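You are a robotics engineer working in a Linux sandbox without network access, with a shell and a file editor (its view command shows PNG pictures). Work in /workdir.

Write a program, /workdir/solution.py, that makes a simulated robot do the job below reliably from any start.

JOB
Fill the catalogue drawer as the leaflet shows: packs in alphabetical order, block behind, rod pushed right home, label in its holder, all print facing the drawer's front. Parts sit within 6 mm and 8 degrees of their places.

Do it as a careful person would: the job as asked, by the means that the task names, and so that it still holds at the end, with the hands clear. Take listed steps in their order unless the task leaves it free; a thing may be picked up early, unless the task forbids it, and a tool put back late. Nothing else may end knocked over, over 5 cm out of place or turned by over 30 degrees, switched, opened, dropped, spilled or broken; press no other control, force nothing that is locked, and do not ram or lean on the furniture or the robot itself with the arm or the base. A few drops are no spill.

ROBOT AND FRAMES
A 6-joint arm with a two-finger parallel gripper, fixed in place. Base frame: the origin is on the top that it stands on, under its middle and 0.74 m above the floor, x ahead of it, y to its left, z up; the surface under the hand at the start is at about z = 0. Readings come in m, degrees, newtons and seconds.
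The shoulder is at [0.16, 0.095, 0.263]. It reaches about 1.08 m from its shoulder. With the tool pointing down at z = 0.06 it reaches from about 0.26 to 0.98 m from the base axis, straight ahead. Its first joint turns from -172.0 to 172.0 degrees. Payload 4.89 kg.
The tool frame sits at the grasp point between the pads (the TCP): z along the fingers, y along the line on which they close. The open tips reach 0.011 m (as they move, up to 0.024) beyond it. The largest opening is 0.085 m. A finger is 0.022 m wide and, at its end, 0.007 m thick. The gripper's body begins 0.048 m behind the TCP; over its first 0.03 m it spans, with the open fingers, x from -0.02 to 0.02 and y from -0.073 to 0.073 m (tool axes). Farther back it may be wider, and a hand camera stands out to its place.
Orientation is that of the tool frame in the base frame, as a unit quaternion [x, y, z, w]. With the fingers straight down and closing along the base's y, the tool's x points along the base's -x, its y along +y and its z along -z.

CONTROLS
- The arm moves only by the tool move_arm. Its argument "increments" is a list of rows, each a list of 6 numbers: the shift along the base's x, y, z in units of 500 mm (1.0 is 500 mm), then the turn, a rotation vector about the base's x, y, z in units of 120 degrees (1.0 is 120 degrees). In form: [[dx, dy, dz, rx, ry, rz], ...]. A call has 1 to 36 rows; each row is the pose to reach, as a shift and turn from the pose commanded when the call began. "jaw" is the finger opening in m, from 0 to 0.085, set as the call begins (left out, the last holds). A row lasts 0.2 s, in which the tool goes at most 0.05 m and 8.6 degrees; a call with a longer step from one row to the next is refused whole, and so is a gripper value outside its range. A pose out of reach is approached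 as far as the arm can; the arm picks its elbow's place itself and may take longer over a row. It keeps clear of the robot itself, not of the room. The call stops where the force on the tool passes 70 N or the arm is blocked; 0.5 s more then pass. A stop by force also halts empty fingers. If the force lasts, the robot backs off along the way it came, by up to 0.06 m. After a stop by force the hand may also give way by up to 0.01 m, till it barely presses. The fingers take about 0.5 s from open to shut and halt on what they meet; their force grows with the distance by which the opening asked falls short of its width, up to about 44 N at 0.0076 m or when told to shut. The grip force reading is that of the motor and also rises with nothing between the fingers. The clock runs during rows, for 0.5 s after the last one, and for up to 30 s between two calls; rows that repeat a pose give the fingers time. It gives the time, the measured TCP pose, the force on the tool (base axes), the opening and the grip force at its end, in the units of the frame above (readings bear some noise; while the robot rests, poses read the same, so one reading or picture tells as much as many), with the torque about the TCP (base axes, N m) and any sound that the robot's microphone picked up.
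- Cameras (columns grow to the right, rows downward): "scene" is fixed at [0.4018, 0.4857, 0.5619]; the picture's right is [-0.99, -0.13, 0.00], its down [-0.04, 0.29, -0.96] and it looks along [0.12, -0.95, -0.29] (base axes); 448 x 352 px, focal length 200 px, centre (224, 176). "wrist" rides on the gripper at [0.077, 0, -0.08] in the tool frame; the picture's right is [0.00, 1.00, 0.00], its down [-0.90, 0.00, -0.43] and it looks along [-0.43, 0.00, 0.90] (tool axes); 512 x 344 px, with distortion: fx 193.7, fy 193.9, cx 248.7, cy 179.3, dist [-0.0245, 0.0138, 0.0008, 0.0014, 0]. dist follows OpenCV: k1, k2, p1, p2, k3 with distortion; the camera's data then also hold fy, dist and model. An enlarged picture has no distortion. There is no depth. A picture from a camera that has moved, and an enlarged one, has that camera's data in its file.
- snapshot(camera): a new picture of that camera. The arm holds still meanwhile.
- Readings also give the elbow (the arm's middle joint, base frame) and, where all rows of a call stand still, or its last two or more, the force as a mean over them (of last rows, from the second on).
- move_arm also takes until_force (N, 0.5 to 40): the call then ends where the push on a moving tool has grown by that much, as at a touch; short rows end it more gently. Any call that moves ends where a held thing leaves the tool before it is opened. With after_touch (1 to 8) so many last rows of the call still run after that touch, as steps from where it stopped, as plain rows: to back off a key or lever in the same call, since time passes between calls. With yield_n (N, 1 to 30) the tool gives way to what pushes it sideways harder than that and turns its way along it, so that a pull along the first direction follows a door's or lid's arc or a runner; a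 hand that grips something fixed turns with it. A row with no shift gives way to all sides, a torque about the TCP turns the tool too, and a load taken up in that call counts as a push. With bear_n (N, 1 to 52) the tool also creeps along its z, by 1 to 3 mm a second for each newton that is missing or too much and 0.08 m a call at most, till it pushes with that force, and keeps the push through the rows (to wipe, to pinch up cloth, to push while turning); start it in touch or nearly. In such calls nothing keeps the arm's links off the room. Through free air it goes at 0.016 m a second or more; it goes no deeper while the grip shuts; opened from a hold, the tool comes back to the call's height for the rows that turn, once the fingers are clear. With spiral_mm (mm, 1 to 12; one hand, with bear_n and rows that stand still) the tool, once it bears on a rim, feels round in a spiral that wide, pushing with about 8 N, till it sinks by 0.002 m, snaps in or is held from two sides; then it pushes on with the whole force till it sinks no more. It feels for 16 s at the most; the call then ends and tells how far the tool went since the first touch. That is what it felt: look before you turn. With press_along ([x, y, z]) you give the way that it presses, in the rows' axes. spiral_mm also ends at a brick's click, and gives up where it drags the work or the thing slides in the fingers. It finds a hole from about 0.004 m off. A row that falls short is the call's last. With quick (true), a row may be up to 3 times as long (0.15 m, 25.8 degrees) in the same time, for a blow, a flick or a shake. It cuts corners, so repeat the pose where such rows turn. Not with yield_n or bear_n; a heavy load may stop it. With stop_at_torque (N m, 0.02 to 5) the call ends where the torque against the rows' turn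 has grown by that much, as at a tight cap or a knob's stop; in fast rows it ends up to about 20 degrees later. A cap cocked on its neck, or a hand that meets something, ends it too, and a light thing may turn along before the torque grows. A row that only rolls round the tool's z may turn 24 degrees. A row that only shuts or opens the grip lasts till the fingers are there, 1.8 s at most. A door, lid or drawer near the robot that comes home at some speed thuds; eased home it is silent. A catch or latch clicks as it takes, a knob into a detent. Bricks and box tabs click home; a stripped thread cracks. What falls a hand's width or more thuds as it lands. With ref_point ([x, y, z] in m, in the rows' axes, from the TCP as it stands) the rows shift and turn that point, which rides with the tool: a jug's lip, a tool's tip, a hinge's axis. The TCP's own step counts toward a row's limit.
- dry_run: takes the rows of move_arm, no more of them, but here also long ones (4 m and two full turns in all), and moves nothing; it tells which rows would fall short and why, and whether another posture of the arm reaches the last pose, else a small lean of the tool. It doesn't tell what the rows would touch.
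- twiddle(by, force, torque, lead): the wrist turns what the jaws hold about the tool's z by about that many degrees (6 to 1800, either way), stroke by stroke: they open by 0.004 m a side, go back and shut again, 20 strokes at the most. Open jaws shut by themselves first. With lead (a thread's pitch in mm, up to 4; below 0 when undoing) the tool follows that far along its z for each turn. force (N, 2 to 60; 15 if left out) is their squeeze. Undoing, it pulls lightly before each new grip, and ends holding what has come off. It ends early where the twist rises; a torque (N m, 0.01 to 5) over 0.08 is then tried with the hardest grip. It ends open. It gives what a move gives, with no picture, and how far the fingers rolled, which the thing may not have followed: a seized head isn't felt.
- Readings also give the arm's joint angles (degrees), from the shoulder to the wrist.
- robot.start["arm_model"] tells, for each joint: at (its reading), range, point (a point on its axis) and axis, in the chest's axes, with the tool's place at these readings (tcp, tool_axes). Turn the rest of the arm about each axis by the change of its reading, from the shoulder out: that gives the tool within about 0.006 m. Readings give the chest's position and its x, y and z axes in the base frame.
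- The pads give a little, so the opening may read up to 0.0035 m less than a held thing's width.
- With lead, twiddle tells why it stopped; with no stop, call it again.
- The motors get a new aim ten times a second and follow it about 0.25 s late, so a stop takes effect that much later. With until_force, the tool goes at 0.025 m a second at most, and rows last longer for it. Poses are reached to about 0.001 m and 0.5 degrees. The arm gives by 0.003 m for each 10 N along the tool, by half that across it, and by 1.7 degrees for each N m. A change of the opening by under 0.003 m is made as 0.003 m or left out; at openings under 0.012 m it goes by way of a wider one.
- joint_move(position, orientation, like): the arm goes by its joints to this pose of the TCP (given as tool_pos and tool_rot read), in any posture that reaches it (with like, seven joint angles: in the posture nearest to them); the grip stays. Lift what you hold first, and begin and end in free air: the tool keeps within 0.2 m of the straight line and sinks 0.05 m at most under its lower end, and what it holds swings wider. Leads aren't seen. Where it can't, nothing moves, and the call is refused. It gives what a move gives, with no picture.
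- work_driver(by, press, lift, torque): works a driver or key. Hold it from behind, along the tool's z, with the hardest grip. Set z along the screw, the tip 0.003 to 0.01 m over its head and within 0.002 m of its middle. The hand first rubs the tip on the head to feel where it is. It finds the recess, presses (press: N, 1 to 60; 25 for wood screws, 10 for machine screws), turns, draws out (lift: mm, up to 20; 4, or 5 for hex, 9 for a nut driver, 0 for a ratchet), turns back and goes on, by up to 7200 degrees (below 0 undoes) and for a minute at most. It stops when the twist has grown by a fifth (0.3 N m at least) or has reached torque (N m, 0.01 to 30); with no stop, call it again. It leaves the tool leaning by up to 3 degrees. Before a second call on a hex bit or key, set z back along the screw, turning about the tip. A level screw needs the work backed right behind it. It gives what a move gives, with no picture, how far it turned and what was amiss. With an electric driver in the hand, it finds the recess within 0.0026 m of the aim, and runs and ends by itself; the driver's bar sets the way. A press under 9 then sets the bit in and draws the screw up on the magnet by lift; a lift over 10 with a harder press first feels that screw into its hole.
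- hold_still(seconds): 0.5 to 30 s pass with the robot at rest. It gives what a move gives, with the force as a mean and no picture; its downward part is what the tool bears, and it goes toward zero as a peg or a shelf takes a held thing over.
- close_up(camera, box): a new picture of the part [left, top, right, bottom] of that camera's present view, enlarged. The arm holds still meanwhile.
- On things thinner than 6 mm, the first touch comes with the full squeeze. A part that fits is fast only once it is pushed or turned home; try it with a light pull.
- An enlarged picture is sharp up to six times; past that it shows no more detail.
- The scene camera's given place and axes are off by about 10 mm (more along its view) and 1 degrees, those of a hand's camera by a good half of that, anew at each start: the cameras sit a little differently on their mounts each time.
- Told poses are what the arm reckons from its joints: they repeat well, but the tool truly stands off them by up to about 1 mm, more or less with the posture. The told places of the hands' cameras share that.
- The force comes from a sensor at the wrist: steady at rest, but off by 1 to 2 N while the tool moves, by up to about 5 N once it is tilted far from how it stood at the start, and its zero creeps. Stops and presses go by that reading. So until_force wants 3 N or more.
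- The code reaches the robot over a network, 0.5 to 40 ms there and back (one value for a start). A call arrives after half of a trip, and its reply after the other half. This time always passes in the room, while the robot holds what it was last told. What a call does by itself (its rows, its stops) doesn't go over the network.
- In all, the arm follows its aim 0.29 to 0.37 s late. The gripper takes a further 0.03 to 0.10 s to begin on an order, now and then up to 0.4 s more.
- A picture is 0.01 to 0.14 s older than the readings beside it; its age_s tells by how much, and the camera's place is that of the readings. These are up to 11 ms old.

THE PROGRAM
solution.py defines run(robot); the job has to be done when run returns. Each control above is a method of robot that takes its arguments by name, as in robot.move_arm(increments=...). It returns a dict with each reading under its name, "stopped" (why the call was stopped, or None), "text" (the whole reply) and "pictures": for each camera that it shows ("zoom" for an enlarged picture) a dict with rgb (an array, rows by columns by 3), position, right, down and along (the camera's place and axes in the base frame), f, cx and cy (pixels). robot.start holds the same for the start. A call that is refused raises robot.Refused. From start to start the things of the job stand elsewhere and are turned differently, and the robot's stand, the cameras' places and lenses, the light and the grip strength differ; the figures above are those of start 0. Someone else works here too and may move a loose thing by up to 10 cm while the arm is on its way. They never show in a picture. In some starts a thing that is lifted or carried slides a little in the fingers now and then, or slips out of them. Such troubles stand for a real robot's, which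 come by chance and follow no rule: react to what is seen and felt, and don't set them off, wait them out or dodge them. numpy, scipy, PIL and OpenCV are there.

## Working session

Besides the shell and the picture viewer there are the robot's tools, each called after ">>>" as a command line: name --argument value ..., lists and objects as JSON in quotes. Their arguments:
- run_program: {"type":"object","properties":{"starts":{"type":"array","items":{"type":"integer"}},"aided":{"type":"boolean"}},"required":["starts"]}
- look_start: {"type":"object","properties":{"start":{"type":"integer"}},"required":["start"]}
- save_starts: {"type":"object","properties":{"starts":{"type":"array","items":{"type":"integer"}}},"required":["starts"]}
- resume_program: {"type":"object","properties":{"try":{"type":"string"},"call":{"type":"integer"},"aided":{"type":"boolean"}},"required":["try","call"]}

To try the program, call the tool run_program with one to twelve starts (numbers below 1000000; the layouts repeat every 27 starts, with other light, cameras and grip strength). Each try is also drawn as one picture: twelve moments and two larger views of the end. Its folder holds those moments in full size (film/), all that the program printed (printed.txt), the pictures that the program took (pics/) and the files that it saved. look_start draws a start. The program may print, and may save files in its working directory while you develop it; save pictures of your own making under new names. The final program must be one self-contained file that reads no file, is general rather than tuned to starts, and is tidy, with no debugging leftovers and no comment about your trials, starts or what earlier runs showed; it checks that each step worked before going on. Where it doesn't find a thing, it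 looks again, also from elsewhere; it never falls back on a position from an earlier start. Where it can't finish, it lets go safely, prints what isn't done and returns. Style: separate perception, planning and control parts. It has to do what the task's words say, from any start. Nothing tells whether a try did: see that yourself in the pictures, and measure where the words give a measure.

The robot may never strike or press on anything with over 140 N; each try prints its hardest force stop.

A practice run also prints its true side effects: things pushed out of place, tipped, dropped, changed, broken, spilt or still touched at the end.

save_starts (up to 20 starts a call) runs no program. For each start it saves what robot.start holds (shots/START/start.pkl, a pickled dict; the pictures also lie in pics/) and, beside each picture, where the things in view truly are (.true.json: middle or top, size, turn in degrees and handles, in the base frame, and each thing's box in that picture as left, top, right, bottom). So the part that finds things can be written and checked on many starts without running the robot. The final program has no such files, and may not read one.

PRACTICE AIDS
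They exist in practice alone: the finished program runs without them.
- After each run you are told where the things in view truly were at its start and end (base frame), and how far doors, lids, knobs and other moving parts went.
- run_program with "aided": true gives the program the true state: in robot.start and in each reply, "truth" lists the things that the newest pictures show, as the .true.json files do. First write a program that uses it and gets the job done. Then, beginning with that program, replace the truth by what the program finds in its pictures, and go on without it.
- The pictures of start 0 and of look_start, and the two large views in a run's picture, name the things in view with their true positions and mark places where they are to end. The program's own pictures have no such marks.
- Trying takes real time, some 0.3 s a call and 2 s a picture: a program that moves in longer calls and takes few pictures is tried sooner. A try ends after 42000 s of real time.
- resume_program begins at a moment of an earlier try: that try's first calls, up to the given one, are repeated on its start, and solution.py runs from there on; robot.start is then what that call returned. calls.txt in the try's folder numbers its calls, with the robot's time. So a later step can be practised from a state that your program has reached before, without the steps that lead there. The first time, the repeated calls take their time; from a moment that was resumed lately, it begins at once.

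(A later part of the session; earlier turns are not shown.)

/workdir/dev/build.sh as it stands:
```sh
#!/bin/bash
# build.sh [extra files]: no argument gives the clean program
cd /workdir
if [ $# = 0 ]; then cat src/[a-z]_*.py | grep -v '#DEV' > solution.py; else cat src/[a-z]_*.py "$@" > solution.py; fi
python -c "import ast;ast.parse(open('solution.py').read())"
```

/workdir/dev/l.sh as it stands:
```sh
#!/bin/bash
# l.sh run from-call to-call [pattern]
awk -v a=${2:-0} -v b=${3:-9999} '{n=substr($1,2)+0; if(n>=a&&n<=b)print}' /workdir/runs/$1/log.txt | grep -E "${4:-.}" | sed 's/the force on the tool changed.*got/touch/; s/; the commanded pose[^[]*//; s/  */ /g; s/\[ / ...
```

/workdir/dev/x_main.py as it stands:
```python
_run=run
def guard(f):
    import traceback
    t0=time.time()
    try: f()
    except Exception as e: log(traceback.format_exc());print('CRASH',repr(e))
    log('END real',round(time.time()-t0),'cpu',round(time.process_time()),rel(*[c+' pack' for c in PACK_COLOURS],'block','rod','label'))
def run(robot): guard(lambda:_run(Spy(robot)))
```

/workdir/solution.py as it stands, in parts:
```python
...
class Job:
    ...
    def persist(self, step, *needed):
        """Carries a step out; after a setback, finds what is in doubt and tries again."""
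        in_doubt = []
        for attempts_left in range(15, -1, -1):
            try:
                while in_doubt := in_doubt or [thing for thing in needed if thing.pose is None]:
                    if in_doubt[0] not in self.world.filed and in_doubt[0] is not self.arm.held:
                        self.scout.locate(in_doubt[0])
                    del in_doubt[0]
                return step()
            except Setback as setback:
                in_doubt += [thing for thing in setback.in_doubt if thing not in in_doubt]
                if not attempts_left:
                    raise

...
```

>>> run_program --starts '[100,101]'

```text
start 100: the program ran to its end; ended at 701 s after 307 calls; force stops 0; side effects: none; picture: runs/042_start100/film.png
truly, at the start (base frame, m): oak catalogue drawer middle [0.553, -0.212, 0.048], turned -25.0 degrees; red card pack middle [0.304, -0.304, 0.046], turned 177.0 degrees; yellow card pack middle [0.913, -0.105, 0.046], turned 163.0 degrees; green card pack middle [0.758, -0.42, 0.046], turned -48.0 degrees; blue card pack middle [0.816, -0.228, 0.046], turned 169.0 degrees; purple card pack middle [0.906, -0.444, 0.046], turned 12.0 degrees; follower block middle [0.786, -0.307, 0.048], turned -180.0 degrees; brass card rod middle [0.275, -0.077, 0.02], turned -53.0 degrees; drawer label middle [0.188, -0.38, 0.022], turned -165.0 degrees; catalogue leaflet middle [0.458, -0.575, 0.133], turned -174.0 degrees; rod rest middle [0.274, -0.078, 0.012], turned -143.0 degrees
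truly, at the end (base frame, m): oak catalogue drawer middle [0.553, -0.211, 0.048], turned -39.0 degrees; red card pack middle [0.526, -0.247, 0.052], turned -39.0 degrees; yellow card pack middle [0.54, -0.228, 0.052], turned -39.0 degrees; green card pack middle [0.554, -0.208, 0.052], turned -39.0 degrees; blue card pack middle [0.57, -0.19, 0.052], turned -39.0 degrees; purple card pack middle [0.587, -0.167, 0.052], turned -39.0 degrees; follower block middle [0.602, -0.148, 0.054], turned -39.0 degrees; brass card rod middle [0.554, -0.21, 0.017], turned -39.0 degrees; drawer label middle [0.503, -0.273, 0.081], turned -39.0 degrees; catalogue leaflet middle [0.458, -0.575, 0.133], turned -174.0 degrees; slotted label stand middle [0.188, -0.38, 0.007], turned -165.0 degrees; rod rest middle [0.274, -0.077, 0.012], turned -142.0 degrees
The drawer is filled.

start 101: the program ran to its end; ended at 795 s after 344 calls; force stops 0; side effects: none; picture: runs/042_start101/film.png
truly, at the start (base frame, m): oak catalogue drawer middle [0.482, -0.339, 0.048], turned -137.0 degrees; red card pack middle [0.263, -0.457, 0.046], turned 176.0 degrees; yellow card pack middle [0.866, -0.099, 0.046], turned 4.0 degrees; green card pack middle [0.794, -0.431, 0.046], turned 177.0 degrees; blue card pack middle [0.757, -0.231, 0.046], turned -141.0 degrees; purple card pack middle [0.959, -0.327, 0.046], turned 72.0 degrees; follower block middle [0.782, -0.326, 0.048], turned 173.0 degrees; brass card rod middle [0.248, -0.146, 0.02], turned -104.0 degrees; drawer label middle [0.173, -0.288, 0.022], turned -175.0 degrees; catalogue leaflet middle [0.468, -0.618, 0.133], turned 176.0 degrees; slotted label stand middle [0.173, -0.288, 0.007],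 turned -175.0 degrees
truly, at the end (base frame, m): oak catalogue drawer middle [0.483, -0.339, 0.048], turned -151.0 degrees; red card pack middle [0.461, -0.298, 0.052], turned -151.0 degrees; yellow card pack middle [0.473, -0.319, 0.052], turned -151.0 degrees; green card pack middle [0.484, -0.34, 0.052], turned -151.0 degrees; blue card pack middle [0.496, -0.361, 0.052], turned -151.0 degrees; purple card pack middle [0.509, -0.387, 0.052], turned -151.0 degrees; follower block middle [0.522, -0.408, 0.054], turned 29.0 degrees; brass card rod middle [0.483, -0.34, 0.017], turned -151.0 degrees; drawer label middle [0.444, -0.269, 0.081], turned -151.0 degrees; rod rest middle [0.248, -0.145, 0.012], turned 166.0 degrees; slotted label stand middle [0.173, -0.288, 0.007], turned -175.0 degrees; catalogue leaflet middle [0.468, -0.618, 0.133], turned 176.0 degrees
The drawer is filled.
```

```bash
cd /workdir && cp solution.py dev/clean_v1.py && dev/build.sh dev/hooks.py dev/x_main.py; df -h . | tail -1; du -sh runs
```

```text
/dev/vda        252G  4.1G   78G   6% /
2.7G	runs
```

>>> run_program --starts '[102,104,105,106,107,111,112,115]' --aided true

```text
start 102: the program ran to its end; ended at 680 s after 282 calls; force stops 0; side effects: none; picture: runs/043_start102/film.png
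truly, at the start (base frame, m): oak catalogue drawer middle [0.559, -0.244, 0.048], turned -32.0 degrees; red card pack middle [0.232, -0.483, 0.046], turned -168.0 degrees; yellow card pack middle [0.863, -0.209, 0.046], turned -154.0 degrees; green card pack middle [0.789, -0.383, 0.046], turned 176.0 degrees; blue card pack middle [0.737, -0.131, 0.046], turned -58.0 degrees; purple card pack middle [0.929, -0.386, 0.046], turned 154.0 degrees; follower block middle [0.801, -0.297, 0.048], turned 178.0 degrees; brass card rod middle [0.236, -0.271, 0.005], turned -115.0 degrees; drawer label middle [0.157, -0.4, 0.022], turned -177.0 degrees; catalogue leaflet middle [0.586, -0.585, 0.133], turned -172.0 degrees; rod rest middle [0.25, -0.18, 0.012], turned 180.0 degrees
truly, at the end (base frame, m): oak catalogue drawer middle [0.56, -0.241, 0.048], turned -32.0 degrees; red card pack middle [0.536, -0.28, 0.052], turned -32.0 degrees; yellow card pack middle [0.548, -0.259, 0.052], turned -32.0 degrees; green card pack middle [0.561, -0.239, 0.052], turned -32.0 degrees; blue card pack middle [0.576, -0.215, 0.052], turned -32.0 degrees; purple card pack middle [0.589, -0.195, 0.052], turned -32.0 degrees; follower block middle [0.601, -0.174, 0.054], turned 148.0 degrees; drawer label middle [0.157, -0.4, 0.022], turned -177.0 degrees; slotted label stand middle [0.157, -0.4, 0.007], turned -177.0 degrees; rod rest middle [0.25, -0.18, 0.012], turned 180.0 degrees
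Gave up because the arm finds no free way. Not done: inserting the label, seating the label, putting the drawer back, the last check.

start 104: the program ran to its end; ended at 6931 s after 1617 calls; force stops 0; side effects: none; picture: runs/043_start104/film.png
truly, at the start (base frame, m): oak catalogue drawer middle [0.271, 0.243, 0.048], turned -8.0 degrees; red card pack middle [0.459, -0.042, 0.046], turned -167.0 degrees; yellow card pack middle [0.153, 0.657, 0.046], turned -81.0 degrees; green card pack middle [0.431, 0.454, 0.046], turned -86.0 degrees; blue card pack middle [0.232, 0.491, 0.046], turned -89.0 degrees; purple card pack middle [0.318, 0.645, 0.046], turned -79.0 degrees; follower block middle [0.358, 0.444, 0.048], turned -61.0 degrees; brass card rod middle [0.261, -0.025, 0.02], turned -9.0 degrees; drawer label middle [0.268, -0.191, 0.022], turned -92.0 degrees
truly, at the end (base frame, m): oak catalogue drawer middle [0.269, 0.247, 0.048], turned 36.0 degrees; red card pack middle [0.296, 0.21, 0.052], turned 36.0 degrees; yellow card pack middle [0.283, 0.229, 0.052], turned 36.0 degrees; green card pack middle [0.268, 0.248, 0.052], turned 36.0 degrees; blue card pack middle [0.254, 0.268, 0.052], turned 36.0 degrees; purple card pack middle [0.236, 0.292, 0.052], turned 36.0 degrees; follower block middle [0.222, 0.311, 0.054], turned 36.0 degrees; brass card rod middle [0.268, 0.247, 0.017], turned 36.0 degrees; drawer label middle [0.268, -0.191, 0.022], turned -92.0 degrees; slotted label stand middle [0.268, -0.191, 0.007], turned -92.0 degrees; rod rest middle [0.26, -0.026, 0.012], turned -99.0 degrees
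Gave up because the label is not to be found. Not done: inserting the label, seating the label, putting the drawer back, the last check.

start 105: the program ran to its end; ended at 927 s after 427 calls; force stops 0; side effects: none; picture: runs/043_start105/film.png
truly, at the start (base frame, m): oak catalogue drawer middle [0.223, 0.496, 0.048], turned 118.0 degrees; red card pack middle [0.292, 0.285, 0.046], turned -64.0 degrees; yellow card pack middle [0.125, 0.869, 0.046], turned -57.0 degrees; green card pack middle [0.395, 0.622, 0.046], turned -77.0 degrees; blue card pack middle [0.178, 0.739, 0.046], turned 151.0 degrees; purple card pack middle [0.256, 0.939, 0.046], turned -110.0 degrees; follower block middle [0.287, 0.731, 0.048], turned -71.0 degrees; brass card rod middle [0.041, 0.21, 0.02], turned 35.0 degrees; drawer label middle [0.417, 0.13, 0.022], turned -61.0 degrees; catalogue leaflet middle [0.558, 0.487, 0.133], turned -95.0 degrees; slotted label stand middle [0.417, 0.13, 0.007], turned -61.0 degrees
truly, at the end (base frame, m): oak catalogue drawer middle [0.22, 0.495, 0.048], turned 131.0 degrees; red card pack middle [0.255, 0.526, 0.052], turned 131.0 degrees; yellow card pack middle [0.236, 0.509, 0.052], turned 131.0 degrees; green card pack middle [0.219, 0.493, 0.052], turned 131.0 degrees; blue card pack middle [0.198, 0.476, 0.052], turned 131.0 degrees; purple card pack middle [0.18, 0.46, 0.052], turned 131.0 degrees; follower block middle [0.162, 0.444, 0.054], turned -49.0 degrees; brass card rod middle [0.219, 0.495, 0.017], turned 131.0 degrees; drawer label middle [0.28, 0.549, 0.081], turned 131.0 degrees; catalogue leaflet middle [0.558, 0.487, 0.133], turned -95.0 degrees
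The drawer is filled.

start 106: the program ran to its end; ended at 948 s after 362 calls; force stops 0; side effects: none; picture: runs/043_start106/film.png
truly, at the start (base frame, m): oak catalogue drawer middle [0.319, 0.449, 0.048], turned -123.0 degrees; red card pack middle [0.289, 0.169, 0.046], turned -115.0 degrees; yellow card pack middle [0.099, 0.885, 0.046], turned -106.0 degrees; green card pack middle [0.43, 0.741, 0.046], turned -108.0 degrees; blue card pack middle [0.147, 0.712, 0.046], turned -57.0 degrees; purple card pack middle [0.244, 0.867, 0.046], turned 106.0 degrees; follower block middle [0.328, 0.636, 0.048], turned -175.0 degrees; brass card rod middle [0.106, 0.282, 0.02], turned -23.0 degrees; drawer label middle [0.453, 0.141, 0.022], turned -110.0 degrees
truly, at the end (base frame, m): oak catalogue drawer middle [0.321, 0.448, 0.048], turned -123.0 degrees; red card pack middle [0.284, 0.473, 0.052], turned -123.0 degrees; yellow card pack middle [0.304, 0.46, 0.052], turned -123.0 degrees; green card pack middle [0.324, 0.446, 0.052], turned -123.0 degrees; blue card pack middle [0.344, 0.432, 0.052], turned -123.0 degrees; purple card pack middle [0.365, 0.42, 0.052], turned -123.0 degrees; follower block middle [0.385, 0.407, 0.054], turned -123.0 degrees; drawer label middle [0.453, 0.141, 0.022], turned -110.0 degrees
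Gave up because the arm fell short. Not done: inserting the label, seating the label, putting the drawer back, the last check.

start 107: the program ran to its end; ended at 586 s after 263 calls; force stops 0; side effects: none; picture: runs/043_start107/film.png
truly, at the start (base frame, m): oak catalogue drawer middle [0.528, -0.287, 0.048], turned 83.0 degrees; red card pack middle [0.27, -0.359, 0.046], turned 149.0 degrees; yellow card pack middle [0.946, -0.189, 0.046], turned 174.0 degrees; green card pack middle [0.747, -0.414, 0.046], turned -152.0 degrees; blue card pack middle [0.749, -0.097, 0.046], turned -141.0 degrees; purple card pack middle [0.957, -0.334, 0.046], turned -172.0 degrees; follower block middle [0.783, -0.313, 0.048], turned 173.0 degrees; brass card rod middle [0.306, -0.149, 0.02], turned -88.0 degrees; drawer label middle [0.115, -0.339, 0.022], turned 179.0 degrees; rod rest middle [0.306, -0.149, 0.012], turned -178.0 degrees
truly, at the end (base frame, m): oak catalogue drawer middle [0.526, -0.288, 0.048], turned 82.0 degrees; red card pack middle [0.57, -0.295, 0.052], turned 83.0 degrees; yellow card pack middle [0.546, -0.291, 0.052], turned 83.0 degrees; green card pack middle [0.522, -0.289, 0.052], turned 82.0 degrees; blue card pack middle [0.498, -0.285, 0.052], turned 83.0 degrees; purple card pack middle [0.474, -0.282, 0.052], turned 83.0 degrees; follower block middle [0.451, -0.278, 0.054], turned 83.0 degrees; brass card rod middle [0.525, -0.288, 0.017], turned 82.0 degrees; drawer label middle [0.604, -0.298, 0.081], turned 83.0 degrees; catalogue leaflet middle [0.591, -0.61, 0.133], turned -177.0 degrees; rod rest middle [0.306, -0.148, 0.012], turned -177.0 degrees
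The drawer is filled.

start 111: the program ran to its end; ended at 3258 s after 921 calls; force stops 0; side effects: none; picture: runs/043_start111/film.png
truly, at the start (base frame, m): oak catalogue drawer middle [0.552, -0.314, 0.048], turned 23.0 degrees; red card pack middle [0.322, -0.293, 0.046], turned -135.0 degrees; yellow card pack middle [0.893, -0.103, 0.046], turned -149.0 degrees; green card pack middle [0.748, -0.428, 0.046], turned 21.0 degrees; blue card pack middle [0.669, -0.117, 0.046], turned 122.0 degrees; purple card pack middle [0.924, -0.442, 0.046], turned 76.0 degrees; follower block middle [0.794, -0.241, 0.048], turned 179.0 degrees; brass card rod middle [0.37, -0.124, 0.02], turned -99.0 degrees; drawer label middle [0.218, -0.274, 0.022], turned -173.0 degrees; rod rest middle [0.37, -0.124, 0.012], turned 171.0 degrees
truly, at the end (base frame, m): oak catalogue drawer middle [0.549, -0.313, 0.048], turned 67.0 degrees; red card pack middle [0.591, -0.33, 0.052], turned 67.0 degrees; yellow card pack middle [0.569, -0.32, 0.052], turned 67.0 degrees; green card pack middle [0.547, -0.311, 0.052], turned 67.0 degrees; blue card pack middle [0.524, -0.302, 0.052], turned 67.0 degrees; purple card pack middle [0.502, -0.292, 0.052], turned 67.0 degrees; follower block middle [0.48, -0.282, 0.054], turned -113.0 degrees; drawer label middle [0.218, -0.274, 0.022], turned -173.0 degrees; slotted label stand middle [0.218, -0.274, 0.007], turned -173.0 degrees; rod rest middle [0.37, -0.123, 0.012], turned 171.0 degrees
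Gave up because the arm finds no free way. Not done: inserting the label, seating the label, putting the drawer back, the last check.

start 112: the program ran to its end; ended at 635 s after 294 calls; force stops 0; side effects: none; picture: runs/043_start112/film.png
truly, at the start (base frame, m): oak catalogue drawer middle [0.178, 0.38, 0.048], turned 82.0 degrees; red card pack middle [0.35, 0.226, 0.046], turned -60.0 degrees; yellow card pack middle [0.156, 0.778, 0.046], turned 119.0 degrees; green card pack middle [0.327, 0.681, 0.046], turned -89.0 degrees; blue card pack middle [0.048, 0.563, 0.046], turned -139.0 degrees; purple card pack middle [0.376, 0.702, 0.046], turned -95.0 degrees; follower block middle [0.254, 0.609, 0.048], turned -65.0 degrees; brass card rod middle [0.217, 0.135, 0.02], turned -12.0 degrees; drawer label middle [0.328, 0.104, 0.022], turned -87.0 degrees
truly, at the end (base frame, m): oak catalogue drawer middle [0.177, 0.38, 0.048], turned 68.0 degrees; red card pack middle [0.22, 0.362, 0.052], turned 68.0 degrees; yellow card pack middle [0.197, 0.371, 0.052], turned 68.0 degrees; green card pack middle [0.174, 0.38, 0.052], turned 68.0 degrees; blue card pack middle [0.152, 0.389, 0.052], turned 68.0 degrees; purple card pack middle [0.127, 0.401, 0.052], turned 68.0 degrees; follower block middle [0.105, 0.409, 0.054], turned -112.0 degrees; brass card rod middle [0.176, 0.38, 0.017], turned 68.0 degrees; drawer label middle [0.251, 0.35, 0.081], turned 68.0 degrees; catalogue leaflet middle [0.551, 0.428, 0.133], turned -82.0 degrees; rod rest middle [0.216, 0.135, 0.012], turned -102.0 degrees
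The drawer is filled.

start 115: the program ran to its end; ended at 699 s after 326 calls; force stops 0; side effects: none; picture: runs/043_start115/film.png
truly, at the start (base frame, m): oak catalogue drawer middle [0.349, 0.441, 0.048], turned 69.0 degrees; red card pack middle [0.366, 0.258, 0.046], turned -158.0 degrees; yellow card pack middle [0.176, 0.914, 0.046], turned 127.0 degrees; green card pack middle [0.409, 0.701, 0.046], turned -55.0 degrees; blue card pack middle [0.163, 0.617, 0.046], turned 92.0 degrees; purple card pack middle [0.317, 0.876, 0.046], turned -118.0 degrees; follower block middle [0.23, 0.698, 0.048], turned 81.0 degrees; brass card rod middle [0.239, 0.171, 0.02], turned -9.0 degrees; drawer label middle [0.463, 0.189, 0.022], turned -82.0 degrees; catalogue leaflet middle [0.609, 0.466, 0.133], turned -90.0 degrees
truly, at the end (base frame, m): oak catalogue drawer middle [0.349, 0.442, 0.048], turned 68.0 degrees; red card pack middle [0.392, 0.425, 0.052], turned 68.0 degrees; yellow card pack middle [0.37, 0.434, 0.052], turned 68.0 degrees; green card pack middle [0.347, 0.442, 0.052], turned 68.0 degrees; blue card pack middle [0.321, 0.452, 0.052], turned 68.0 degrees; purple card pack middle [0.3, 0.462, 0.052], turned 68.0 degrees; follower block middle [0.277, 0.47, 0.054], turned -112.0 degrees; brass card rod middle [0.349, 0.442, 0.017], turned 68.0 degrees; drawer label middle [0.424, 0.412, 0.081], turned 68.0 degrees; catalogue leaflet middle [0.609, 0.466, 0.133], turned -90.0 degrees; slotted label stand middle [0.463, 0.189, 0.007], turned -82.0 degrees; rod rest middle [0.24, 0.171, 0.012], turned -99.0 degrees
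The drawer is filled.
```

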